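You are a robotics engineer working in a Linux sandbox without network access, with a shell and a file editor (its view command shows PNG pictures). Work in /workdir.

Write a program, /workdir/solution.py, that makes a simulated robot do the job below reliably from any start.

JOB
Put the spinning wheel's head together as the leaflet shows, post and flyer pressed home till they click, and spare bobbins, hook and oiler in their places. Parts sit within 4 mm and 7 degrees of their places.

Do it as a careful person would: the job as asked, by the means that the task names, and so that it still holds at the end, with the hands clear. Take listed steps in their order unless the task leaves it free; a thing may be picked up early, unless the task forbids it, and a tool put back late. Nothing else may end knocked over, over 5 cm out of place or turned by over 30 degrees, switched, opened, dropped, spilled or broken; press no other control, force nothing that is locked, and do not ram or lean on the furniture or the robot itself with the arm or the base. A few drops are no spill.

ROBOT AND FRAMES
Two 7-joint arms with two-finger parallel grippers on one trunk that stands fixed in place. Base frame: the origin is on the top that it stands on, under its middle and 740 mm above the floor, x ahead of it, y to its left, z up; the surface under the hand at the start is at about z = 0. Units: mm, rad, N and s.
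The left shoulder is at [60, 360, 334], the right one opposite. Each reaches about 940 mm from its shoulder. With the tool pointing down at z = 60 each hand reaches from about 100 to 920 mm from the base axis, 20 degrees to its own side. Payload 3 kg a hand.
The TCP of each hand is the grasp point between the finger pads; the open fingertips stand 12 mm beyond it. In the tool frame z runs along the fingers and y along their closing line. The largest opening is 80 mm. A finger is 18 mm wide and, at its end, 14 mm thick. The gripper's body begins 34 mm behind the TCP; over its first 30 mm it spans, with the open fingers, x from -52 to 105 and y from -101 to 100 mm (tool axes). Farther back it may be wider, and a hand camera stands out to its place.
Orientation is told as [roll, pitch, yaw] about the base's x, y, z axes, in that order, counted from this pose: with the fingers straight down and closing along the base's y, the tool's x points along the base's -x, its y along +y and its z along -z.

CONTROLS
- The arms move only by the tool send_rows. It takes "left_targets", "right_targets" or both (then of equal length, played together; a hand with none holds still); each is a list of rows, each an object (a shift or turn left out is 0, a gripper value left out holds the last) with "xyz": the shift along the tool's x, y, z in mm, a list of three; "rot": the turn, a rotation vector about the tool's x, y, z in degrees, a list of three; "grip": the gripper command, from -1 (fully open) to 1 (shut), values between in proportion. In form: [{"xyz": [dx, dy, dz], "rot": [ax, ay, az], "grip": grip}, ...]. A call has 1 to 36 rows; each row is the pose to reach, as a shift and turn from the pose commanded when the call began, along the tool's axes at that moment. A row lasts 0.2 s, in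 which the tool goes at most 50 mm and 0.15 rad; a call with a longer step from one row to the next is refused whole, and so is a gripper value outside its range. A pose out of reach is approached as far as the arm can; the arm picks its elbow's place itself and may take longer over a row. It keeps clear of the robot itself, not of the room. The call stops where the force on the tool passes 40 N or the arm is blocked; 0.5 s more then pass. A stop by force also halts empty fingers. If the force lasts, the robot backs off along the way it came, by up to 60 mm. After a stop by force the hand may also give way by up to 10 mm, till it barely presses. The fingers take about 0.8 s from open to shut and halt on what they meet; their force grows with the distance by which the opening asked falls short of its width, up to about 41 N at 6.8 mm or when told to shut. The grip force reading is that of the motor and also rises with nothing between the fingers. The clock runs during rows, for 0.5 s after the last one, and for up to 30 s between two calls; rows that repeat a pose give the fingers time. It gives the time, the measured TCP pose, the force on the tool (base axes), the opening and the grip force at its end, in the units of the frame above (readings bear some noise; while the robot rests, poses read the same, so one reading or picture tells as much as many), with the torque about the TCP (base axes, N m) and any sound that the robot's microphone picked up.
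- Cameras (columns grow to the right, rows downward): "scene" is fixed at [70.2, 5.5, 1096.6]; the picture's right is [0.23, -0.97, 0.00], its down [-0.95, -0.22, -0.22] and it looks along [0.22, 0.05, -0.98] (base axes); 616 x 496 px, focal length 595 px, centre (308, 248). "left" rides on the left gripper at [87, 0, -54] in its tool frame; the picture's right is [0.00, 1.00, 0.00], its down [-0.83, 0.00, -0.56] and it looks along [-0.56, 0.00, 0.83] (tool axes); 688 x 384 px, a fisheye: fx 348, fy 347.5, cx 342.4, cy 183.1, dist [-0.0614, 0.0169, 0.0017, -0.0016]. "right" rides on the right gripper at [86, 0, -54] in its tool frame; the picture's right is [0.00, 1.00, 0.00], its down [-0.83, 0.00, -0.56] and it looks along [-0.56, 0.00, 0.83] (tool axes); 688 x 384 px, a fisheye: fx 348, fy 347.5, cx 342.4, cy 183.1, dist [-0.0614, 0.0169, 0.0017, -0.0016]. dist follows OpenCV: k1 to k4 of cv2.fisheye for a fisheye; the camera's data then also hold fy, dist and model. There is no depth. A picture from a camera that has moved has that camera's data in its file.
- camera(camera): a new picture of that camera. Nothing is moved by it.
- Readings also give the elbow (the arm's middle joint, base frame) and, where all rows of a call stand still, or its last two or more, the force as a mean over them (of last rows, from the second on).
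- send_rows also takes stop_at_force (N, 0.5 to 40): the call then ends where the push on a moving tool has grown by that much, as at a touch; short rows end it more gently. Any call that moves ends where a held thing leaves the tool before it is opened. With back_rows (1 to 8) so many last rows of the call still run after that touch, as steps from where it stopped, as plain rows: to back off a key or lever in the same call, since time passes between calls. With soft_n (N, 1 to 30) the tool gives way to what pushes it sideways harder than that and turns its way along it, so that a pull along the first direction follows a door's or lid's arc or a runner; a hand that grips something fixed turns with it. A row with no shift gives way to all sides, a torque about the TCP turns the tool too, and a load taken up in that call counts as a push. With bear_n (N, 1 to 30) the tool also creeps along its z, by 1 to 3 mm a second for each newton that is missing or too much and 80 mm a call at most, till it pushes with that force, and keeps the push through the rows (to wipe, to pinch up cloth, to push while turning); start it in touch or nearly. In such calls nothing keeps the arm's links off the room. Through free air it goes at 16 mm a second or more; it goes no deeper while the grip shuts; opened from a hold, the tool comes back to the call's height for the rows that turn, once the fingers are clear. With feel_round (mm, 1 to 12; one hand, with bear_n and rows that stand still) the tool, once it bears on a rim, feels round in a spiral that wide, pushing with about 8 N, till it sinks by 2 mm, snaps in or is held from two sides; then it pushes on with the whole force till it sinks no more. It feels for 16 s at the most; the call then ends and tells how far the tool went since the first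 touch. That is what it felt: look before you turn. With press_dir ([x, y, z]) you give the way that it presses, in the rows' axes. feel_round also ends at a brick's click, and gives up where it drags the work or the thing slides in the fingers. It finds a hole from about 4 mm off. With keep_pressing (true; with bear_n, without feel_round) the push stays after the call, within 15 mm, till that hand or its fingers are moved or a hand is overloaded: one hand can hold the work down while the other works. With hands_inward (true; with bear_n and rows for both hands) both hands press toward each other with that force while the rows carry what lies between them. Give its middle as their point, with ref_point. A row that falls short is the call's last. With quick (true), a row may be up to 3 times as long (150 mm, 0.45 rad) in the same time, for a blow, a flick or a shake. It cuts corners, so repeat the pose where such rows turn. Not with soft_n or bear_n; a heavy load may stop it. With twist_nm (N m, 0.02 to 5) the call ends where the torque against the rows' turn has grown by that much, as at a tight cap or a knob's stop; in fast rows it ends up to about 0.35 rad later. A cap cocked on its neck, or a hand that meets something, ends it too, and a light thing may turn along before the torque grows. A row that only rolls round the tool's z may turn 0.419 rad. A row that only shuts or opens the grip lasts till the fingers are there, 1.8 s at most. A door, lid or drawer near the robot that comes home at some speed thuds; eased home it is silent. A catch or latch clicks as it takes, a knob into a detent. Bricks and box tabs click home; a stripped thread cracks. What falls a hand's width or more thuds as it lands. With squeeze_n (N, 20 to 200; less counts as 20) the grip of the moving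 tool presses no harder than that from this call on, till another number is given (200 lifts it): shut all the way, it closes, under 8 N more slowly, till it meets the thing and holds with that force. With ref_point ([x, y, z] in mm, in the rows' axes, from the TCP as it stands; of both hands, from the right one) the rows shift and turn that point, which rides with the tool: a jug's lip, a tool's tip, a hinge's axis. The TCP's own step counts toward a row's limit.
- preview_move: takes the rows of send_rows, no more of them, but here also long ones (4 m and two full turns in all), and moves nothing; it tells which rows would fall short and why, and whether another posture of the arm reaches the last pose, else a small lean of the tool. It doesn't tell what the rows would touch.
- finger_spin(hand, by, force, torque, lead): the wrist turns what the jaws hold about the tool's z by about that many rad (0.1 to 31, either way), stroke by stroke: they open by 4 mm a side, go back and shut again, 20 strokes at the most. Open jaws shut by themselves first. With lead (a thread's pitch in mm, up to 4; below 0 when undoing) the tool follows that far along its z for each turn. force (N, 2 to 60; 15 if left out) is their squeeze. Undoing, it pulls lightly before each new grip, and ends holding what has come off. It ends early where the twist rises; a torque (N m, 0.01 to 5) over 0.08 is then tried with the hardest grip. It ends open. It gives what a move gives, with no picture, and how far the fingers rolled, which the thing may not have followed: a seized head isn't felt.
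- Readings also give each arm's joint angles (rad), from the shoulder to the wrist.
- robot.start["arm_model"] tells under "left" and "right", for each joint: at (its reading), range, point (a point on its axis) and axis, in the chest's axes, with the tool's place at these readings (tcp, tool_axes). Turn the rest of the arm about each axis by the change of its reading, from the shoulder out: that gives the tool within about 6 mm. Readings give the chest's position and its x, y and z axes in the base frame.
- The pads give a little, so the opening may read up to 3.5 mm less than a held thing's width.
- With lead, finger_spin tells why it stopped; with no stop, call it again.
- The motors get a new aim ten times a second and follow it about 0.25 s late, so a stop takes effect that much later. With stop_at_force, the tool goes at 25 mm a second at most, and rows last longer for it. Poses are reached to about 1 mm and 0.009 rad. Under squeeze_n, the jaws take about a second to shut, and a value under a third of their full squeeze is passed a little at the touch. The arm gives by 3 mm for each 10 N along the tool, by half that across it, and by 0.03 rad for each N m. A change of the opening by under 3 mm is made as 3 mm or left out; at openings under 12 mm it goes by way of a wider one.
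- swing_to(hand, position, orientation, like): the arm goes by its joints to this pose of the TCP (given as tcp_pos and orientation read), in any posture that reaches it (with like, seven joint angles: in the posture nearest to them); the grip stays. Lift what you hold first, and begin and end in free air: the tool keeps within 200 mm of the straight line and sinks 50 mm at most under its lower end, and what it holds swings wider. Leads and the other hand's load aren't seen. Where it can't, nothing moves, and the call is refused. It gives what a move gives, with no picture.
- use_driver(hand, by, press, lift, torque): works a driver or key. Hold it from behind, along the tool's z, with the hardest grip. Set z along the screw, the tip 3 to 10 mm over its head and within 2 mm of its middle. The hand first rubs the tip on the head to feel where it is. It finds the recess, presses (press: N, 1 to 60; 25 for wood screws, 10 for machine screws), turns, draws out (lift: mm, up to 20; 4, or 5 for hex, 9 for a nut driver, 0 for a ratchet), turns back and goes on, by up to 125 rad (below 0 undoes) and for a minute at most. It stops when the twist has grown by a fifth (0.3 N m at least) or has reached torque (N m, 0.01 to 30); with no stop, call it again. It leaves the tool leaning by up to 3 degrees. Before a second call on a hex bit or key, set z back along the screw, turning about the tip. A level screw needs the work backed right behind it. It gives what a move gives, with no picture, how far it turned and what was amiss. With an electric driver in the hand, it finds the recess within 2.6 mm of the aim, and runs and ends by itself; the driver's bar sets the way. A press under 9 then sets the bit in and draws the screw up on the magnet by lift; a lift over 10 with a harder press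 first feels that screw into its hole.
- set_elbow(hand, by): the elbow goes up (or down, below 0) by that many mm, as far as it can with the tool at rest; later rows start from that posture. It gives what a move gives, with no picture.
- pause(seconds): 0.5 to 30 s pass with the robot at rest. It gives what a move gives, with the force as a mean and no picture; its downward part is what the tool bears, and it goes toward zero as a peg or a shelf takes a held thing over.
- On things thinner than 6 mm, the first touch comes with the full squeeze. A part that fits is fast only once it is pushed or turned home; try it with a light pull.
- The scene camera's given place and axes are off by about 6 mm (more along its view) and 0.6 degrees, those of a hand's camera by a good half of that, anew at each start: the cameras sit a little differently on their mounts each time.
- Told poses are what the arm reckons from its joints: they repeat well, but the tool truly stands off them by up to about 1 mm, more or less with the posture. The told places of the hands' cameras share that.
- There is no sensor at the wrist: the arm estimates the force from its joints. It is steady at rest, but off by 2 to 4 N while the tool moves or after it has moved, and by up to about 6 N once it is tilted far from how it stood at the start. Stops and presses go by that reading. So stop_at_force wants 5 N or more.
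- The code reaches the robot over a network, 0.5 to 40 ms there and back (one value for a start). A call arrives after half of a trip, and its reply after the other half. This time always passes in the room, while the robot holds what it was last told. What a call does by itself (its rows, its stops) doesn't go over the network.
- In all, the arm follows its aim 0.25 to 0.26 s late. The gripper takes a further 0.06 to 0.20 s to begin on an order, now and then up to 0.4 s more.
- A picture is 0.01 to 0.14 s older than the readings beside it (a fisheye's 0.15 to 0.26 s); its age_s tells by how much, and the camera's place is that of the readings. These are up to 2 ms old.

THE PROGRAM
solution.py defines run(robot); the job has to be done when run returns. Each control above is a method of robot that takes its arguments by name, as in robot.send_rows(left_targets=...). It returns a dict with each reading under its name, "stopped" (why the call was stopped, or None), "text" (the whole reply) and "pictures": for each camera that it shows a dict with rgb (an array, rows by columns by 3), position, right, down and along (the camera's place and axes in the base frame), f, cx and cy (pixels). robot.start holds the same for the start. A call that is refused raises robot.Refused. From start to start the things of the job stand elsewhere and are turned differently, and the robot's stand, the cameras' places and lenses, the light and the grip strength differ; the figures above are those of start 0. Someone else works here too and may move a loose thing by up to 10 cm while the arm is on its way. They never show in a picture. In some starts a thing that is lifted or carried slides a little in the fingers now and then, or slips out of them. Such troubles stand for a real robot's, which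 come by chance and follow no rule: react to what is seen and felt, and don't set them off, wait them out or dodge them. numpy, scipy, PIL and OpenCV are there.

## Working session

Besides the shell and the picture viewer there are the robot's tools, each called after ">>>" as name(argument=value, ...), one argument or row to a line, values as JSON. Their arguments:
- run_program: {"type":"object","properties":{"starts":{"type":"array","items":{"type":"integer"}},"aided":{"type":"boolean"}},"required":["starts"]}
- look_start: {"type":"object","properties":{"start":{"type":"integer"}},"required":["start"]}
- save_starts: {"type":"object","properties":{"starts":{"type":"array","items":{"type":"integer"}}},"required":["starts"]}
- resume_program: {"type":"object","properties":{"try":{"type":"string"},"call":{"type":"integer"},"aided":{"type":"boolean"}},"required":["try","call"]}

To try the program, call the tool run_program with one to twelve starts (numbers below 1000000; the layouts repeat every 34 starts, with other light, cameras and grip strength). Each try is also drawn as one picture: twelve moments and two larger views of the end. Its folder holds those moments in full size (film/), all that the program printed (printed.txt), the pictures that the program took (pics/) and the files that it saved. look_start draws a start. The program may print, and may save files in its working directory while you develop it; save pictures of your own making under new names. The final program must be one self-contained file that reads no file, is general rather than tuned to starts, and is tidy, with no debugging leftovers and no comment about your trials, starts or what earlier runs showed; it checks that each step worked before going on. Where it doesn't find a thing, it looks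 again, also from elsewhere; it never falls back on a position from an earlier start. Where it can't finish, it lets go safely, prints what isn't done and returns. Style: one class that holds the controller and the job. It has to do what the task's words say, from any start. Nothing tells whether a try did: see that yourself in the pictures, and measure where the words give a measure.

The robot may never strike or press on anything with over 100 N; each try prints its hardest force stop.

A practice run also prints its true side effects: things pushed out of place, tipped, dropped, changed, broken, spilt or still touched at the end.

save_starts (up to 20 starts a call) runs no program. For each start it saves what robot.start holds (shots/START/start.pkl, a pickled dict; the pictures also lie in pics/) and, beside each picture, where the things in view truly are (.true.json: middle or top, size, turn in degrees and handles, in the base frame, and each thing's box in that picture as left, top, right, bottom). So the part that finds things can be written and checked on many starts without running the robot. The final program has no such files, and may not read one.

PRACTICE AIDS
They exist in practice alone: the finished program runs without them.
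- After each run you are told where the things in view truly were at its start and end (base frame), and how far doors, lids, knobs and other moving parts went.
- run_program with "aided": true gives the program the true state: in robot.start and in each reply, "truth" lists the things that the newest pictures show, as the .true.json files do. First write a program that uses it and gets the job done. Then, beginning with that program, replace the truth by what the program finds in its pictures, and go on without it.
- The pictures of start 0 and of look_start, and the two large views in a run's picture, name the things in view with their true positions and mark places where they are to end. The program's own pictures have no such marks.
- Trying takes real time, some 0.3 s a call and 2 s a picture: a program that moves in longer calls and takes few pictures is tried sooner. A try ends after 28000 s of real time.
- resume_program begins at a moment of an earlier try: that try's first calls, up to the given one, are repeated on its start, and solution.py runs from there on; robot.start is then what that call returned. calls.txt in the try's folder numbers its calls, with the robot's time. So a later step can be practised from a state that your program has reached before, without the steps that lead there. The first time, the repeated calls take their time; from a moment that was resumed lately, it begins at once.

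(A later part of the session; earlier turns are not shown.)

```bash
cd /workdir; ls; ls my my/src runs; wc -l my/src/*.py
```

```text
my
pics
runs
shots
solution.py
start0
my:
__pycache__
build.sh
cal0.npy
cal0.py
dev.py
devjob.py
kin.py
leaf.png
lib.py
m0.png
m1.png
m2.png
m3.png
m4.png
m5.png
meas.py
mont.py
show.py
sol.py
src
t.py
tab.py
tab2.py
v.png
vt.py
w0.pkl

my/src:
1_geom.py
2_models.py
3_vision.py
4_arm.py
5_job.py
6_see.py

runs:
002_start1
004_start0
005_start0
006_start0
007_start0
  180 my/src/1_geom.py
   52 my/src/2_models.py
  153 my/src/3_vision.py
  165 my/src/4_arm.py
  256 my/src/5_job.py
  129 my/src/6_see.py
  935 total
```

```bash
cd /workdir/my; cat src/1_geom.py src/2_models.py src/3_vision.py
```

```text
"""Assemble the spinning wheel's head as its leaflet shows.

Every thing is known by a small solid model. The models are matched to the
pictures to find the things, and they serve to keep the arms clear of them.
Lengths are in mm; a pose is a 4 x 4 matrix; a part's own z runs along its axis.
"""
from collections import namedtuple
from types import SimpleNamespace

import cv2
import numpy as np
from scipy import ndimage
from scipy.sparse.csgraph import dijkstra
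from scipy.spatial.transform import Rotation

X, Y, Z = np.eye(3)


# ---------------------------------------------------------------- poses

def shift(x=0.0, y=0.0, z=0.0):
    T = np.eye(4)
    T[:3, 3] = x, y, z
    return T


def turn(axis, degrees):
    T = np.eye(4)
    T[:3, :3] = Rotation.from_rotvec(np.radians(degrees) * np.asarray(axis, float)).as_matrix()
    return T


def twist(v):
    """The pose of a shift (three values) and a rotation vector (three more)."""
    T = shift(*v[:3])
    T[:3, :3] = Rotation.from_rotvec(v[3:6]).as_matrix()
    return T


def untwist(T):
    return np.r_[T[:3, 3], Rotation.from_matrix(T[:3, :3]).as_rotvec()]


def inverse(T):
    out = np.zeros_like(T)
    out[..., :3, :3] = np.swapaxes(T[..., :3, :3], -1, -2)
    out[..., :3, 3] = -np.einsum('...ji,...j->...i', T[..., :3, :3], T[..., :3, 3])
    out[..., 3, 3] = 1
    return out


def carry(T, points):
    """Points (n, 3) taken through one pose or through a stack of poses."""
    return np.asarray(points, float) @ np.swapaxes(T[..., :3, :3], -1, -2) + T[..., None, :3, 3]


def spot(T, point=(0, 0, 0)):
    return T[..., :3, :3] @ np.asarray(point, float) + T[..., :3, 3]


def unit(v):
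    return v / np.maximum(np.linalg.norm(v, axis=-1, keepdims=True), 1e-9)


def frame(origin, z, x_hint):
    z = unit(np.asarray(z, float))
    y = unit(np.cross(z, x_hint))
    T = shift(*origin)
    T[:3, :3] = np.c_[np.cross(y, z), y, z]
    return T


def between(A, B, share):
    return A @ twist(share * untwist(inverse(A) @ B))


def angle(a, b):
    return np.degrees(np.arccos(np.clip(np.sum(unit(a) * unit(b), -1), -1, 1)))


# ---------------------------------------------------------------- solids

Solid = namedtuple('Solid', 'pose half round top fillet corner stuff')
Rim = namedtuple('Rim', 'pose half round')
Solids = namedtuple('Solids', 'axes centre half round')


def box(x, y, z, stuff, fillet=0.0, corner=0.0, at=np.eye(4)):
    span = np.array([x, y, z], float)
    return Solid(at @ shift(*span.mean(1)), np.ptp(span, axis=1) / 2, False, 0.0, fillet, corner, stuff)


def rod(z0, z1, radius, stuff, top=None, fillet=0.0, at=np.eye(4)):
    """A cylinder along z, or a cone if the radius at its top is given."""
    half = np.array([radius, radius, (z1 - z0) / 2], float)
    return Solid(at @ shift(z=(z0 + z1) / 2), half, True, radius if top is None else top, fillet, 0.0, stuff)


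def hole(at, width, length=None):
    """The rim of a round or oblong hole that opens toward the z of its pose."""
    return Rim(at, np.array([length or width, width]) / 2, length is None)


def pack(placed):
    """Pairs of a pose and a list of solids, as arrays."""
    poses = np.array([T @ s.pose for T, solids in placed for s in solids]).reshape(-1, 4, 4)
    flat = [s for _, solids in placed for s in solids]
    half = np.array([[(s.half[0] + s.top) / 2] * 2 + [s.half[2]] if s.round else s.half for s in flat])
    return Solids(poses[:, :3, :3], poses[:, :3, 3], half.reshape(-1, 3), np.array([s.round for s in flat], bool))


def pick_out(solids, keep):
    return Solids(*(a[keep] for a in solids))


def local(solids, points):
    """Points (n, 3) in the axes of each solid: three arrays (n, m)."""
    origin = np.einsum('mji,mj->im', solids.axes, solids.centre)
    return [(points @ solids.axes[:, :, i].T - origin[i]).astype(np.float32) for i in range(3)]


def distances(solids, points):
    """Signed distance from each point to each solid."""
    x, y, z = local(solids, points)
    hx, hy, hz = solids.half.T.astype(np.float32)
    a = np.where(solids.round, np.hypot(x, y), np.abs(x)) - hx
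    b = np.where(solids.round, np.float32(-1e4), np.abs(y) - hy)
    c = np.abs(z) - hz
    outside = np.sqrt(np.maximum(a, 0) ** 2 + np.maximum(b, 0) ** 2 + np.maximum(c, 0) ** 2)
    return outside + np.minimum(np.maximum(np.maximum(a, b), c), 0)


def clearance(solids, centres, radii, enough=40.0):
    """Least gap between each set of balls (k, n, 3) and the solids, at most `enough`."""
    gaps = np.full(len(centres), enough)
    for i in range(0, len(centres), 16):
        points = centres[i:i + 16].reshape(-1, 3)
        reach = np.tile(radii, len(points) // len(radii))
        middle = (points.min(0) + points.max(0)) / 2
        span = (np.linalg.norm(points - middle, axis=1) + reach).max()
        near = pick_out(solids, distances(solids, middle[None])[0] < span + enough)
        if len(near.centre):
            gap = (distances(near, points).min(1) - reach).reshape(-1, len(radii)).min(1)
            gaps[i:i + 16] = np.minimum(gap, enough)
    return gaps


def hidden(solids, eye, points, slack=0.7):
    """Whether a solid lies on the line from each point to the eye."""
    if not len(points) or not len(solids.centre):
        return np.zeros(len(points), bool)
    start = local(solids, points + slack * unit(eye - points))
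    step = [e - s for e, s in zip(local(solids, eye[None]), start)]
    half = np.maximum(solids.half.T - 0.15, 0.05).astype(np.float32)
    with np.errstate(divide='ignore', invalid='ignore'):
        ends = [((-h - s) / d, (h - s) / d) for h, s, d in zip(half, start, step)]
        enter, leave = [np.minimum(*e) for e in ends], [np.maximum(*e) for e in ends]
        a = step[0] ** 2 + step[1] ** 2
        b = start[0] * step[0] + start[1] * step[1]
        root = np.sqrt(b * b - a * (start[0] ** 2 + start[1] ** 2 - half[0] ** 2))
        first = np.where(solids.round, (-b - root) / a, np.maximum(enter[0], enter[1]))
        last = np.where(solids.round, (-b + root) / a, np.minimum(leave[0], leave[1]))
        return (np.maximum(np.maximum(first, enter[2]), 0) < np.minimum(np.minimum(last, leave[2]), 1)).any(1)


def fill(solids, size=6.0):
    """Balls (x, y, z, radius) that cover the outside of some solids."""
    balls = []
    for s in solids:
        r = min(size, s.half[:2].min())
        inner = np.maximum(s.half - r, 0)
        axes = [np.linspace(-h, h, int(np.ceil(h / max(r, 3) * 1.2)) + 1) for h in inner]
        if s.round:
            ring = np.linspace(0, 2 * np.pi, max(int(inner[0] / r * 4), 1), endpoint=False)
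            points = np.array([(inner[0] * np.cos(a), inner[0] * np.sin(a), z) for a in ring for z in axes[2]])
        else:
            points = np.stack(np.meshgrid(*axes), -1).reshape(-1, 3)
            points = points[(np.abs(points) >= inner - 1e-6).any(1)]
        balls.append(np.c_[carry(s.pose, points), np.full(len(points), r)])
    return np.vstack(balls)
# ---------------------------------------------------------------- the things

Model = namedtuple('Model', 'solids rims')
ALONG_X = turn(Y, 90)
FLIP = turn(X, 180)
BASE_TOP, BOARD_TOP = 30.0, 26.0
MORTISE, OILER_HOLE, HOOK_HOLE = (-60, -40), (-115, 46), (-60, 46)
PIN_HOLES = (26.5, 46), (108, 46)
POST_TOP, BORE = 130.0, 100.0
SHAFT = 150.0


def bobbin(stuff, radius):
    return Model([rod(-42.5, -36.5, 26, 'beech', fillet=1.5), rod(-36.5, 36.5, radius, stuff),
                  rod(36.5, 42.5, 26, 'beech', fillet=1.5)],
                 [hole(shift(z=42.5), 10), hole(FLIP @ shift(z=42.5), 10)])


def slab(length, width, height, stuff, corner):
    return box((-length / 2, length / 2), (-width / 2, width / 2), (0, height), stuff, 2, corner)


PIN = Model([rod(-59, 59, 4, 'steel')], [])
MODELS = {
    'base': Model([slab(290, 160, BASE_TOP, 'mahogany', 20)],
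                  [hole(shift(*MORTISE, BASE_TOP), 25, 31), hole(shift(*OILER_HOLE, BASE_TOP), 26),
                   hole(shift(*HOOK_HOLE, BASE_TOP), 16)] + [hole(shift(*p, BASE_TOP), 9.6) for p in PIN_HOLES]),
    'spindle board': Model([slab(220, 215, BOARD_TOP, 'beech', 10), box((47, 59), (-84, -52), (26, 50), 'beech')],
                           [hole(shift(-75, 77, BOARD_TOP), 26), hole(shift(0, 2, BOARD_TOP), 10),
                            hole(shift(75, 2, BOARD_TOP), 25, 31)]),
    'bobbin board': Model([slab(220, 215, BOARD_TOP, 'beech', 10)], []),
    'post': Model([box((-18, 18), (-20, 20), (0, POST_TOP), 'mahogany', 2),
                   box((-15, 15), (-12, 12), (-22, 0), 'mahogany', 0.5)],
                  [hole(turn(Z, a) @ shift(18, 0, BORE) @ ALONG_X, d) for a in (0, 180) for d in (10, 18)]
                  + [hole(shift(z=POST_TOP), 10)]),
    'spindle': Model([rod(-23, -20, 21, 'beech'), rod(-20, -13, 18, 'beech'), rod(-13, -10, 27, 'beech'),
                      rod(-10, -3, 24, 'beech'), rod(-3, 0, 27, 'beech'), rod(0, SHAFT, 4, 'steel')], []),
    'washer': Model([rod(-2.5, 2.5, 14, 'black', fillet=0.5)], [hole(shift(z=2.5), 10), hole(FLIP @ shift(z=2.5), 10)]),
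    'empty bobbin': bobbin('beech', 11),
    'red bobbin': bobbin('red', 21.5),
    'green bobbin': bobbin('green', 21.5),
    'flyer': Model([box((-9, 9), (-44, 44), (0, 20), 'mahogany', 1.5), rod(20, 41, 7.5, 'brass'),
                    box((-6, 6), (-44, -34), (-79, 0), 'mahogany', 1.5), box((-6, 6), (34, 44), (-79, 0), 'mahogany', 1.5)],
                   [hole(FLIP, 9)]),
    'knob': Model([rod(-18, 0, 4, 'beech'), rod(0, 22, 11, 'beech', fillet=4)], []),
    'inner pin': PIN,
    'outer pin': PIN,
    'hook': Model([rod(0, 54, 7, 'blue', fillet=1), rod(54, 109, 1, 'steel')], []),
    'oiler': Model([rod(0, 48, 12, 'yellow', fillet=1), rod(48, 56, 12, 'yellow', top=6), rod(56, 80, 6, 'red', top=1)], []),
    'leaflet': Model([box((-210, 210), (0, 297), (-3, 0), 'paper', at=shift(y=-96.5) @ turn(X, 63.2)),
                      box((-210, 210), (-60, 96), (0, 60), 'paper')], []),
}
# ---------------------------------------------------------------- pictures

Outline = namedtuple('Outline', 'points outward along run weight')


def read_picture(picture):
    """A picture with its lens and its told pose."""
    left, _, right = np.linalg.svd(np.array([picture['right'], picture['down'], picture['along']], float).T)
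    told = shift(*picture['position'])
    told[:3, :3] = left @ right
    return SimpleNamespace(
        rgb=picture['rgb'], image=cv2.GaussianBlur(picture['rgb'].astype(np.float32), (0, 0), 0.7), told=told,
        focal=np.array([picture['f'], picture.get('fy', picture['f'])]),
        centre=np.array([picture['cx'], picture['cy']], float),
        lens=np.array(picture['dist']) if picture.get('model') == 'fisheye' else None)


def bend(lens, theta):
    t2 = theta * theta
    return theta * (1 + t2 * (lens[0] + t2 * (lens[1] + t2 * (lens[2] + t2 * lens[3]))))


def project(view, seen):
    """Pixels of points that are given in the camera's axes."""
    r = np.hypot(seen[..., 0], seen[..., 1]) + 1e-9
    if view.lens is None:
        scale = 1 / np.maximum(seen[..., 2], 1e-3)
    else:
        scale = bend(view.lens, np.minimum(np.arctan2(r, seen[..., 2]), 1.4)) / r
    return seen[..., :2] * scale[..., None] * view.focal + view.centre


def in_picture(view, pixels, border=3):
    rows, columns = view.image.shape[:2]
    inside = (pixels > border).all(-1) & (pixels[..., 0] < columns - 1 - border) & (pixels[..., 1] < rows - 1 - border)
    if view.lens is not None:
        inside &= np.linalg.norm(pixels - view.centre, axis=-1) < 345 - border
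    return inside


def sample(image, pixels):
    """Values of an image at any array of pixel positions."""
    flat = pixels.reshape(-1, 2).astype(np.float32)
    padded = np.zeros(((len(flat) // 1024 + 1) * 1024, 2), np.float32)
    padded[:len(flat)] = flat
    values = cv2.remap(image, padded.reshape(-1, 1024, 2), None, cv2.INTER_LINEAR, borderMode=cv2.BORDER_REPLICATE)
    return values.reshape(len(padded), -1)[:len(flat)].reshape(pixels.shape[:-1] + image.shape[2:])


def perimeter(half, is_round, corner, step):
    """Runs of points and outward normals round a circle or a rectangle."""
    def arc(centre, radius, start, sweep):
        count = max(int(radius * sweep / step), 4)
        a = start + (np.arange(count) + 0.5) * sweep / count
        normals = np.c_[np.cos(a), np.sin(a), np.zeros(count)]
        return centre + radius * normals, normals

    if is_round:
        return [arc(np.zeros(3), half[0], 0, 2 * np.pi)]
    runs = []
    for quarter, (normal, side) in enumerate(((X, Y), (Y, -X), (-X, -Y), (-Y, X))):
        reach, length = np.abs(normal[:2]) @ half[:2], np.abs(side[:2]) @ half[:2] - max(corner, 1)
        s = np.linspace(-length, length, max(int(2 * length / step), 3))[:, None]
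        runs.append((normal * reach + s * side, np.tile(normal, (len(s), 1))))
        if corner:
            runs.append(arc(normal * (reach - corner) + side * length, corner, quarter * np.pi / 2, np.pi / 2))
    return runs


def outline(model, eye, step):
    """Points along the edges that a model shows to an eye, both in the model's frame."""
    runs = []

    def edge(at, e, points, first, second, fillet, is_hole=False):
        along = np.cross(first, second)
        sight = e - points
        facing = (np.sum(first * sight, 1) > 0).astype(int) + (np.sum(second * sight, 1) > 0)
        outward = unit(np.cross(along, sight))
        outward *= np.where(np.sum(outward * (first + second), 1) < 0, -1, 1)[:, None]
        bulge = np.where((facing == 2)[:, None], unit(first + second), outward)
        weight = np.where(facing == 0, 0, np.where((facing == 1) | is_hole, 1, 0.4))
        if is_hole:
            weight = weight * (e[2] > 0)
        keep(at, points + fillet * (bulge - first - second), outward, along, weight)

    def keep(at, points, outward, along, weight):
        runs.append((carry(at, points), outward @ at[:3, :3].T, along @ at[:3, :3].T,
                     np.full(len(points), len(runs)), weight))

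    for s in model.solids:
        e = spot(inverse(s.pose), eye)
        for end in (-1, 1):
            half = np.array([s.top, s.top]) if s.round and end > 0 else s.half
            for points, normals in perimeter(half, s.round, s.corner, step):
                edge(s.pose, e, points + end * s.half[2] * Z, np.tile(end * Z, (len(points), 1)), normals, s.fillet)
        length = max(s.half[2] - s.fillet - 0.5, 0.5)
        z = np.linspace(-length, length, max(int(2 * length / step), 3))[:, None]
        ones = np.ones_like(z)
        if s.round:
            slope, middle = (s.top - s.half[0]) / (2 * s.half[2]), (s.top + s.half[0]) / 2
            ratio = (middle + slope * e[2]) / max(np.hypot(e[0], e[1]), 1e-6)
            for a in np.arctan2(e[1], e[0]) + np.array([-1, 1]) * np.arccos(ratio) if abs(ratio) < 1 else ():
                radial = np.array([np.cos(a), np.sin(a), 0])
                keep(s.pose, (middle + slope * z) * radial + z * Z, ones * unit(radial - slope * Z),
                     ones * unit(Z + slope * radial), ones[:, 0])
        elif not s.corner:
            for a, b in ((1, 1), (1, -1), (-1, 1), (-1, -1)):
                edge(s.pose, e, s.half * (a, b, 0) + z * Z, ones * a * X, ones * b * Y, s.fillet)
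    for rim in model.rims:
        e = spot(inverse(rim.pose), eye)
        for points, normals in perimeter(rim.half, rim.round, 0, step):
            edge(rim.pose, e, points, np.tile(Z, (len(points), 1)), -normals, 0, True)
    whole = Outline(*(np.concatenate(column) for column in zip(*runs)))
    return Outline(*(column[whole.weight > 0] for column in whole))


def drawn(view, seen, outward, along):
    """Pixels and unit normals of an outline that is given in the camera's axes."""
    pixels = project(view, seen)
    tangent = project(view, seen + 0.1 * along) - pixels
    normals = unit(np.stack([tangent[..., 1], -tangent[..., 0]], -1))
    side = np.sum(normals * (project(view, seen + 0.1 * outward) - pixels), -1)
    return pixels, normals * np.where(side < 0, -1, 1)[..., None]


def edge_profiles(view, pixels, normals, run, reach):
    """Contrast across each outline point, every half pixel; a change of hue counts more than one of light."""
    offsets = np.arange(-reach - 1.5, reach + 1.6, 0.5)
    colours = sample(view.image, pixels[:, None] + offsets[:, None] * normals[:, None])
    total, count = colours.copy(), np.ones((len(run), 1, 1), np.float32)
    for k in (1, 2, 3):
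        linked = ((run[k:] == run[:-k]) & (np.linalg.norm(pixels[k:] - pixels[:-k], axis=1) < 3 * k))[:, None, None]
        total[k:] += linked * colours[:-k]
        total[:-k] += linked * colours[k:]
        count[k:] += linked
        count[:-k] += linked
    colours = total / count
    change, mean = (colours[:, 4:] - colours[:, :-4]), colours.mean(1, keepdims=True)
    light = np.sum(change * unit(mean), -1)
    hue = np.maximum(np.sum(change ** 2, -1) - light ** 2, 0)
    return offsets[2:-2], np.sqrt(light ** 2 + 5 * hue) / (np.linalg.norm(mean, axis=-1) + 40)


def nearest_edges(view, pixels, normals, run, reach):
    """How far along its normal each outline point is from an edge in the picture, and how clear that edge is."""
    offsets, contrast = edge_profiles(view, pixels, normals, run, reach)
    before, here, after = contrast[:, :-2], contrast[:, 1:-1], contrast[:, 2:]
    offsets = offsets[1:-1]
    clear = np.where((here >= before) & (here > after), here ** 2 / (here ** 2 + 0.07 ** 2), 0)
    best = np.argmax(clear * np.exp(-0.7 * (offsets / reach) ** 2), 1)
    rows = np.arange(len(best))
    a, b, c = before[rows, best], here[rows, best], after[rows, best]
    return offsets[best] + 0.25 * (a - c) / np.minimum(a - 2 * b + c, -1e-6) * (clear[rows, best] > 0), clear[rows, best]
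```

```bash
cd /workdir/my; cat src/4_arm.py src/5_job.py
```

```text
# ---------------------------------------------------------------- the arms

HANDS = 'left', 'right'
POINTING_DOWN = np.diag([-1.0, 1.0, -1.0])
CAMERA_MOUNT = frame((86.6, 0, -53.9), (-0.5624, 0, 0.8269), Y)

# Link lengths (along, offset, twist in quarter turns) and how each arm counts its joints.
LINKS = (0, 0, 0), (0, 0, -1), (0, 316, 1), (82.5, 0, 1), (-82.5, 384, -1), (0, 0, 1), (88, 207, 1)
JOINT_SIGN = {'left': np.array([-1, 1, -1, -1, -1, -1, -1.0]), 'right': np.array([1, 1, 1, -1, 1, -1, 1.0])}
JOINT_ZERO = np.array([0, 0, 0, 0, 0, np.pi, np.pi])

# Balls (link, x, y, z, radius) that cover an arm from the shoulder to the wrist.
ARM_BALLS = np.array([
    (0, 0, -65, 0, 60), (0, 0, -25, -60, 60), (0, 0, 0, -120, 60), (0, 0, 0, -170, 60),
    (1, 0, 0, 25, 58), (1, 0, 0, 70, 58), (1, 0, -65, 30, 58), (1, 0, -120, 0, 58), (1, 0, -170, 0, 58),
    (2, 0, 0, -110, 60), (2, 20, 10, -60, 56), (2, 82, 55, 0, 56), (2, 82, 20, 0, 56),
    (3, 0, 0, 20, 56), (3, 0, 0, 55, 56), (3, -45, 35, 25, 56), (3, -82, 70, 0, 58), (3, -82, 110, 0, 58),
    (4, 0, 0, -225, 58), (4, 0, 45, -180, 48), (4, 0, 80, -135, 34), (4, 0, 85, -95, 36), (4, 0, 85, -55, 40),
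    (4, 0, 75, 0, 54), (4, 0, 45, 0, 54),
    (5, 0, 0, 0, 52), (5, 45, 10, 0, 52), (5, 88, 35, 0, 48), (5, 88, -10, 0, 48),
    (6, 0, 0, -160, 47), (6, 0, 0, -135, 47),
    (6, 40, 40, -128, 24), (6, 40, -40, -128, 24), (6, -40, 40, -128, 24), (6, -40, -40, -128, 24)], float)
ARM_LINK = ARM_BALLS[:, 0].astype(int)

HAND_BODY = [box((-21, 21), (-103, 103), (-110, -34), 'robot'), box((-54, -21), (-15, 15), (-82, -43), 'black')]
HAND_BALLS = np.array(
    [(x, y, -40, 6) for x in (-15, 15) for y in np.linspace(-97, 97, 19)]
    + [(x, y, z, 7) for x in (-15, 15) for y in (-96, 96) for z in (-54, -70)]
    + [(0, y, z, r) for y in np.linspace(-80, 80, 9) for z, r in ((-55, 22), (-88, 27))]
    + [(x, y, z, 5) for x in (-49, -34) for y in (-10, 10) for z in (-48, -62, -77)] + [(-40, 0, -60, 16)]
    + [(94, 0, -65, 21), (70, 0, -79, 10), (50, 0, -86, 10), (32, 0, -92, 12)], float)

HAND_HULL = np.array([(0, y, -70, 42) for y in (-68, -23, 23, 68)] + [(0, y, -8, 24) for y in (-40, 0, 40)]
                     + [(94, 0, -65, 24), (-36, 0, -62, 26)], float)

# The table, the wall behind it, the camera's mast and the arms' feet.
ROOM = ([box((-70, 800), (-3000, 3000), (-100, 0), 'table'), box((745, 900), (-3000, 3000), (-100, 2000), 'wall'),
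         rod(0, 75, 50, 'robot'), box((-110, 78), (-30, 30), (70, 105), 'robot'),
         rod(0, 900, 20, 'robot', at=shift(z=95) @ turn(Y, -12))]
        + [rod(0, 300, 60, 'robot', at=shift(60, y)) for y in (-360, 360)]
        + [rod(0, 130, 76, 'robot', at=shift(60, y)) for y in (-360, 360)]
        + [box((-98, 60), (y - 97, y + 97), (0, 110), 'robot') for y in (-360, 360)])


def finger_balls(width):
    section = (3.2, 9, 3), (7, 9, 3), (11, 9, 3), (3.2, 2, 3), (11, 2, 3), (3.2, -4, 3), (11, -4, 3), \
        (14, -11, 4.5), (18, -18, 5), (20, -27, 6.5)
    return np.array([(x * (max(r + 5, 9.2) - r), side * (width / 2 + y), z, r)
                     for side in (-1, 1) for x in (-1, 0, 1) for y, z, r in section])


def finger_solids(width):
    solids = []
    for side in (np.eye(4), turn(Z, 180)):
        at = side @ shift(y=width / 2)
        solids += [box((-9, 9), (0, 9), (-6, 12), 'black', at=at), box((-9, 9), (9, 14), (-6, 12), 'robot', at=at),
                   box((-11, 11), (-6, 6), (-12, 10), 'robot', at=at @ shift(0, 15, -11) @ turn(X, 32)),
                   box((-11, 11), (12, 27), (-36, -17), 'robot', at=at)]
    return solids


def link_poses(arm, joints):
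    """The poses (n, 7, 4, 4) of an arm's links; the last is the tool's."""
    q = np.atleast_2d(joints) * arm.sign + JOINT_ZERO
    cos, sin = np.cos(q)[..., None], np.sin(q)[..., None]
    x, y, z, p = (np.tile(v, (len(q), 1)) for v in (X, Y, Z, arm.shoulder))
    poses = np.zeros((len(q), 7, 4, 4))
    poses[..., 3, 3] = 1
    for i, (along, offset, quarter) in enumerate(LINKS):
        if quarter:
            y, z = quarter * z, -quarter * y
        p = p + along * x + offset * z
        x, y = cos[:, i] * x + sin[:, i] * y, cos[:, i] * y - sin[:, i] * x
        poses[:, i, :3] = np.stack([x, y, z, p], -1)
    return poses


def postures(arm, tools, count=72):
    """All joint sets (n, k, 7) that reach the tool poses, and each one's room to its limits."""
    def dot(a, b):
        return np.sum(a * b, -1)

    last = np.linspace(arm.low[6], arm.high[6], count + 2)[1:-1] * arm.sign[6] + JOINT_ZERO[6]
    tx, ty, tz, tp = (tools[:, None, :3, i] for i in range(4))
    x6 = np.cos(last)[:, None] * tx - np.sin(last)[:, None] * ty
    wrist = tp - 207 * tz - 88 * x6 - arm.shoulder
    a, b = 384 * 316 - 82.5 ** 2, 82.5 * 700
    sets = []
    with np.errstate(invalid='ignore'):
        q4 = -np.arctan2(b, a) - np.arccos((dot(wrist, wrist) - 316 ** 2 - 384 ** 2 - 2 * 82.5 ** 2) / (2 * np.hypot(a, b)))
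        c4, s4 = np.cos(q4)[..., None], np.sin(q4)[..., None]
        across, along = 316 * s4 + 82.5 * c4 - 82.5, 316 * c4 - 82.5 * s4 + 384
        wx, wy = dot(wrist, x6), dot(wrist, -tz)
        for wrist_side in (1, -1):
            q6 = np.arctan2(wx, wy) + wrist_side * np.arccos(along[..., 0] / np.hypot(wx, wy))
            c6, s6 = np.cos(q6)[..., None], np.sin(q6)[..., None]
            y4, x5 = s6 * x6 - c6 * tz, c6 * x6 + s6 * tz
            x4 = (wrist - along * y4) / across
            q5 = np.arctan2(-dot(x5, np.cross(x4, y4)), dot(x5, x4))
            x3, z3 = c4 * x4 - s4 * y4, s4 * x4 + c4 * y4
            for lean in (1, -1):
                q2, q1 = lean * np.arccos(z3[..., 2]), np.arctan2(lean * z3[..., 1], lean * z3[..., 0])
                ahead = x3[..., 0] * np.cos(q1) + x3[..., 1] * np.sin(q1)
                q3 = np.arctan2(x3[..., 1] * np.cos(q1) - x3[..., 0] * np.sin(q1), ahead * np.cos(q2) - x3[..., 2] * np.sin(q2))
                sets.append(np.stack([q1, q2, q3, q4, q5, q6, np.broadcast_to(last, q1.shape)], -1))
    middle = (arm.low + arm.high) / 2
    joints = ((np.concatenate(sets, 1) - JOINT_ZERO) * arm.sign - middle + np.pi) % (2 * np.pi) - np.pi + middle
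    room = np.minimum(joints - arm.low, arm.high - joints).min(-1)
    return joints, np.nan_to_num(room, nan=-1.0)


def strain(arm, joints):
    """How awkward postures are: near a limit, stretched out, or with the elbow far round."""
    room = np.minimum(joints - arm.low, arm.high - joints)
    return (np.sum(np.maximum(0.45 - room, 0) ** 2, -1) * 12 + 6 * np.maximum(1.2 - joints[..., 3], 0) ** 2
            + 0.15 * joints[..., 2] ** 2 + 0.12 * joints[..., 4] ** 2 + 0.1 * joints[..., 0] ** 2)


def follow(arm, joints, tools):
    """The joint sets by which an arm runs through tool poses with least motion, or None."""
    q, path = np.array(joints, float), []
    for goal in tools:
        for _ in range(8):
            links = link_poses(arm, q)[0]
            error = np.r_[goal[:3, 3] - links[6, :3, 3],
                          300 * Rotation.from_matrix(goal[:3, :3] @ links[6, :3, :3].T).as_rotvec()]
            if np.abs(error).max() < 0.3:
                break
            axes = links[:, :3, 2] * arm.sign[:, None]
            J = np.c_[np.cross(axes, links[6, :3, 3] - links[:, :3, 3]), 300 * axes].T
            q = q + np.clip(J.T @ np.linalg.solve(J @ J.T + 25 * np.eye(6), error), -0.3, 0.3)
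        else:
            return None
        path.append(q)


def relax(arm, joints):
    """The least awkward posture near the given one that holds the tool in the same pose."""
    tool = link_poses(arm, joints)[:, 6]
    q, room = (a[0] for a in postures(arm, tool, 500))
    near = (room > 0.02) & (np.abs(q - joints).max(1) < 0.3)
    return q[near][np.argmin(strain(arm, q[near]))] if near.any() else joints


def arm_balls(links):
    """Centres (n, m, 3) of an arm's balls, from its link poses."""
    at = links[:, ARM_LINK]
    return np.einsum('nmij,mj->nmi', at[..., :3, :3], ARM_BALLS[:, 1:4]) + at[..., :3, 3]


def ball_gaps(centres, radii, others, other_radii):
    """Least gap between two sets of balls, for each of n postures."""
    apart = np.linalg.norm(centres[:, :, None] - others[:, None], axis=-1)
    return (apart - radii[:, None] - other_radii).min((1, 2))


def subdivide(poses, step=15.0, degrees=5.0):
    """Poses in short steps along straight lines through the given ones, the first left out."""
    fine = []
    for A, B in zip(poses, poses[1:]):
        change = untwist(inverse(A) @ B)
        count = int(max(np.linalg.norm(change[:3]) / step, np.degrees(np.linalg.norm(change[3:])) / degrees)) + 1
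        fine += [A @ twist(change * (i + 1) / count) for i in range(count)]
    return fine
# ---------------------------------------------------------------- the job

MOUNT_SIGMA = np.array([3, 3, 3, 0.006, 0.006, 0.006])
TOOL_SIGMA = np.array([0.4, 0.4, 0.4, 0.0008, 0.0008, 0.0008])
JOINT_WEIGHT = np.array([1.0, 1.0, 0.8, 0.8, 0.4, 0.4, 0.25])

Station = namedtuple('Station', 'arm path joints cost index')


class Setback(Exception):
    """A step could not be planned, or did not work."""


class Job:
    def __init__(self, robot):
        self.robot = robot
        self.random = np.random.default_rng(0)
        self.mount = {camera: np.eye(4) for camera in HANDS + ('scene',)}
        self.at = {}
        self.keep_out = []
        self.arms = {}
        for hand in HANDS:
            model = robot.start['arm_model'][hand]
            low, high = np.array(model['range']).T
            self.arms[hand] = SimpleNamespace(
                hand=hand, sign=JOINT_SIGN[hand], low=low, high=high, aim=None, load=None, grip=None,
                shoulder=np.add(model['point'][0], robot.start['chest position']))
        self.note(robot.start)

    # ------------------------------------------------------------ the controls

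    def note(self, reply):
        """Take over the readings of a reply."""
        self.reply = reply
        for hand, arm in self.arms.items():
            arm.tool = shift(*reply[hand + '_tcp_pos'])
            arm.tool[:3, :3] = Rotation.from_euler('xyz', reply[hand + '_orientation']).as_matrix() @ POINTING_DOWN
            arm.joints = np.array(reply[hand + '_joint angles'])
            arm.width = reply[hand + '_gripper_width']
            arm.force = np.array(reply.get(hand + '_mean force', reply[hand + '_wrist_force']))
            if arm.aim is None:
                arm.aim = arm.tool

    def other(self, arm):
        return self.arms[HANDS[arm.hand == 'left']]

    def send(self, arm, poses, step=30.0, **options):
        """Run the tool along straight lines through the poses; tell why it stopped early, if it did."""
        poses = subdivide([arm.aim] + list(poses), step, 7.0)
        for i in range(0, len(poses), 35):
            changes = [untwist(inverse(arm.aim) @ T) for T in poses[i:i + 35]]
            rows = [{'xyz': c[:3].tolist(), 'rot': np.degrees(c[3:]).tolist()} for c in changes + changes[-1:]]
            self.note(self.robot.send_rows(**{arm.hand + '_targets': rows}, **options))
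            arm.aim = poses[i:i + 35][-1]
            if self.reply['stopped'] or np.linalg.norm(spot(arm.aim) - spot(arm.tool)) > 8:
                arm.aim = arm.tool
                return self.reply['stopped'] or 'fell short'
        return None

    def jaws(self, arm, width, **options):
        self.note(self.robot.send_rows(**{arm.hand + '_targets': [{'grip': 1 - width / 40}] * 2}, **options))

    def swing(self, arm, joints):
        tool = link_poses(arm, joints)[0, 6]
        self.note(self.robot.swing_to(
            hand=arm.hand, position=spot(tool).tolist(), like=joints.tolist(),
            orientation=Rotation.from_matrix(tool[:3, :3] @ POINTING_DOWN).as_euler('xyz').tolist()))
        arrived = not self.reply['stopped'] and np.linalg.norm(spot(tool) - spot(arm.tool)) < 8
        arm.aim = tool if arrived else arm.tool
        if not arrived:
            raise Setback(f'the {arm.hand} arm was stopped on its way')

    # ------------------------------------------------------------ keeping clear

    def obstacles(self, without=()):
        things = [(T, MODELS[name].solids) for name, T in self.at.items() if name not in without]
        return pack([(np.eye(4), ROOM + self.keep_out)] + things)

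    def tool_balls(self, width, load=None, grip=None):
        """Balls in the tool's frame that cover the hand and what it holds."""
        balls = [HAND_BALLS, finger_balls(width)]
        if load:
            held = fill(MODELS[load].solids, 9)
            balls.append(np.c_[carry(grip, held[:, :3]), held[:, 3]])
        return np.vstack(balls)

    def hull(self, links, extra=np.zeros((0, 4))):
        """Coarse balls of a whole arm with its hand: centres for each posture, and radii."""
        hand = np.vstack([HAND_HULL, extra])
        return np.concatenate([arm_balls(links), carry(links[:, 6], hand[:, :3])], 1), np.r_[ARM_BALLS[:, 4], hand[:, 3]]

    def arm_gaps(self, arm, links, solids, partner=None, extra=np.zeros((0, 4))):
        """Least gap of an arm's links to the things, to itself and to the other arm in the posture `partner`."""
        centres, radii = self.hull(links, extra)
        link = np.r_[ARM_LINK, np.full(len(radii) - len(ARM_LINK), 7)]
        moving, upper, lower = (link > 1) & (link < 7), link < 3, link > 4
        gaps = np.minimum(clearance(solids, centres[:, moving], radii[moving]),
                          ball_gaps(centres[:, upper], radii[upper], centres[:, lower], radii[lower]))
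        forearm = (link == 4) & (np.r_[ARM_BALLS[:, 3], np.zeros(len(radii) - len(ARM_LINK))] < -100)
        gaps = np.minimum(gaps, 15 + ball_gaps(centres[:, forearm], radii[forearm], centres[:, link == 7], radii[link == 7]))
        if partner is not None:
            gaps = np.minimum(gaps, ball_gaps(centres, radii, *self.hull(link_poses(self.other(arm), partner))) - 8)
        return gaps

    def stations(self, arm, paths, costs, balls, solids, margin=2.0, partner=None):
        """Rate tool paths (n, k, 4, 4); give for each its cost and the best posture at its last pose."""
        costs, joints = np.array(costs, float), np.zeros((len(paths), 7))
        for k in reversed(range(paths.shape[1])):
            live = np.flatnonzero(np.isfinite(costs))
            gap = clearance(solids, carry(paths[live, k], balls[:, :3]), balls[:, 3], 16)
            costs[live] += np.where(gap > margin, 3 / paths.shape[1] * (1 - gap / 16) ** 2, np.inf)
        live = np.flatnonzero(np.isfinite(costs))
        if not len(live):
            return costs, joints
        q, room = postures(arm, paths[live, 0], 36)
        costs[live] += 0.3 * np.where(room > 0.05, strain(arm, q), np.inf).min(1)
        q, room = postures(arm, paths[live, -1])
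        awkward = np.where(room > 0.07, strain(arm, q), np.inf)
        best = np.full(len(live), np.inf)
        for _ in range(3):
            index = np.argmin(awkward, 1)
            rows = np.flatnonzero(awkward[np.arange(len(live)), index] < best)
            if not len(rows):
                break
            trial = q[rows, index[rows]]
            gap = self.arm_gaps(arm, link_poses(arm, trial), solids, partner)
            rating = np.where(gap > 8, awkward[rows, index[rows]] + 2 * (1 - gap / 40) ** 2, np.inf)
            joints[live[rows[rating < best[rows]]]] = trial[rating < best[rows]]
            best[rows] = np.minimum(rating, best[rows])
            awkward[rows] = np.where(np.abs(q[rows] - trial[:, None]).max(-1) < 0.35, np.inf, awkward[rows])
        costs[live] += best
        return costs, joints

    def lead_in(self, arm, path, joints, solids, partner=None):
        """The posture at a path's first pose from which the arm runs clear to the given posture at its last."""
        for last in (relax(arm, joints), joints):
            way = follow(arm, last, [path[-1]] + subdivide(path[::-1], 20))
            if way is not None and np.minimum(way - arm.low, arm.high - way).min() > 0.04:
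                if self.arm_gaps(arm, link_poses(arm, way), solids, partner).min() > 6:
                    return way[-1]
        return None

    def choose(self, arms, paths, costs, balls, solids, margin=2.0, beside=False):
        """The best feasible stations among the tool paths, one after the other."""
        rated = []
        for arm in arms:
            partner = self.other(arm).joints if beside else None
            cost, joints = self.stations(arm, paths, costs, balls(arm), solids, margin, partner)
            cost += 0.25 * np.linalg.norm((joints - arm.joints) * JOINT_WEIGHT, axis=1)
            rated += [(cost[i], i, arm, joints[i], partner) for i in np.flatnonzero(np.isfinite(cost))]
        for cost, i, arm, joints, partner in sorted(rated, key=lambda r: r[:2])[:40]:
            joints = self.lead_in(arm, paths[i], joints, solids, partner)
            if joints is not None:
                yield Station(arm, paths[i], joints, cost, i)

    def route(self, arm, goal, partner):
        """Postures that lead clear of everything from where the arm is to the goal, or None."""
        solids, balls = self.obstacles(), self.tool_balls(arm.width, arm.load, arm.grip)
        extra = balls[len(HAND_BALLS) + len(finger_balls(0)):][::6] + (0, 0, 0, 8)
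        ends = link_poses(arm, [arm.joints, goal])[:, 6]

        def measure(joints):
            links = link_poses(arm, joints)
            centres = carry(links[:, 6], balls[:, :3])
            gap = np.minimum(clearance(solids, centres, balls[:, 3], 30), self.arm_gaps(arm, links, solids, partner, extra))
            return gap, (centres[..., 2] - balls[:, 3]).min(1), links[:, 6]

        end_gap, end_height, _ = measure([arm.joints, goal])

        def free(joints):
            gap, height, tools = measure(joints)
            away = np.linalg.norm(spot(tools)[:, None] - spot(ends), axis=-1)
            needed = np.minimum((end_gap - 2 + 0.1 * away).min(1), 25)
            return (gap > needed) & (height > np.minimum((end_height - 10 + 0.25 * away).min(1), 140))

        def joined(a, b):
            count = int(np.sum(np.abs(b - a) * JOINT_WEIGHT) * 16) + 3
            between_them = np.linspace(a, b, count)[1:-1]
            return all(free(between_them[i::4]).all() for i in (2, 0, 1, 3) if i < len(between_them))

        nodes = [arm.joints, goal, self.resting(arm)]
        for q, tool in zip(nodes[:2], ends):
            for rise in (shift(z=240) @ tool, shift(z=120) @ tool @ shift(z=-120)):
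                way = follow(arm, q, subdivide([tool, rise], 60))
                nodes += [] if way is None else list(way)
        blocked, open_edges = set(), set()
        for attempt in range(6):
            if attempt:
                pairs = np.array(nodes)[self.random.integers(min(len(nodes), 12), size=(2, 70))]
                share = self.random.random((70, 1))
                nodes += list(pairs[0] * share + pairs[1] * (1 - share) + self.random.normal(0, 0.15 + 0.12 * attempt, (70, 7)))
            fresh = np.clip(nodes[2:], arm.low + 0.06, arm.high - 0.06)
            nodes = nodes[:2] + list(fresh[free(fresh)])
            points = np.array(nodes) * JOINT_WEIGHT
            for _ in range(60):
                lengths = np.linalg.norm(points[:, None] - points, axis=-1) ** 1.15 + 0.6
                for a, b in blocked:
                    lengths[a, b] = lengths[b, a] = 0
                before = dijkstra(lengths, indices=1, return_predecessors=True)[1]
                if before[0] < 0:
                    break
                chain = [0]
                while chain[-1] != 1:
                    chain.append(before[chain[-1]])
                for edge in zip(chain, chain[1:]):
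                    if edge not in open_edges:
                        (open_edges if joined(nodes[edge[0]], nodes[edge[1]]) else blocked).add(edge)
                        if edge in blocked:
                            break
                else:
                    return [nodes[i] for i in chain[1:]]
        return None

    def resting(self, arm):
        """A posture high up on the arm's own side, out of the way."""
        return np.array([-0.9, -0.75, 0.0, 2.25, 0.0, 1.55, -0.8])

    def travel(self, arm, way):
        """Swing through postures, in pieces that each keep the tool near a straight line."""
        for goal in way:
            start = arm.joints
            for count in range(1, 9):
                tips = spot(link_poses(arm, np.linspace(start, goal, 4 * count + 1))[:, 6])
                pieces = np.array([tips[4 * i:4 * i + 5] for i in range(count)])
                chords = np.linspace(pieces[:, 0], pieces[:, 4], 5, axis=1)
                sinks = pieces[:, [0, 4], 2].min(1) - pieces[..., 2].min(1)
                if np.linalg.norm(pieces - chords, axis=-1).max() < 110 and sinks.max() < 30:
                    break
            for joints in np.linspace(start, goal, count + 1)[1:]:
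                self.swing(arm, joints)

    def park(self, arm):
        if np.abs(arm.joints - self.resting(arm)).max() > 0.25:
            way = self.route(arm, self.resting(arm), self.other(arm).joints)
            if way is None:
                raise Setback(f'the {arm.hand} arm has no clear way back')
            self.travel(arm, way)

    def go(self, station, beside=False):
        """Bring an arm to the start of a station; the other arm makes room unless it works beside it."""
        arm, other = station.arm, self.other(station.arm)
        if not beside:
            way = np.vstack([np.linspace(arm.joints, station.joints, 8), follow(arm, station.joints, station.path)])
            if ball_gaps(*self.hull(link_poses(arm, way)), *self.hull(link_poses(other, other.joints))).min() < 90:
                self.park(other)
        way = self.route(arm, station.joints, other.joints)
        if way is not None:
            self.travel(arm, way)
        return way is not None

    def reach(self, stations, beside=False):
        """Go to the first of the stations that there is a way to."""
        for _, station in zip(range(4), stations):
            if self.go(station, beside):
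                return station
        raise Setback('there is no clear way there')
```

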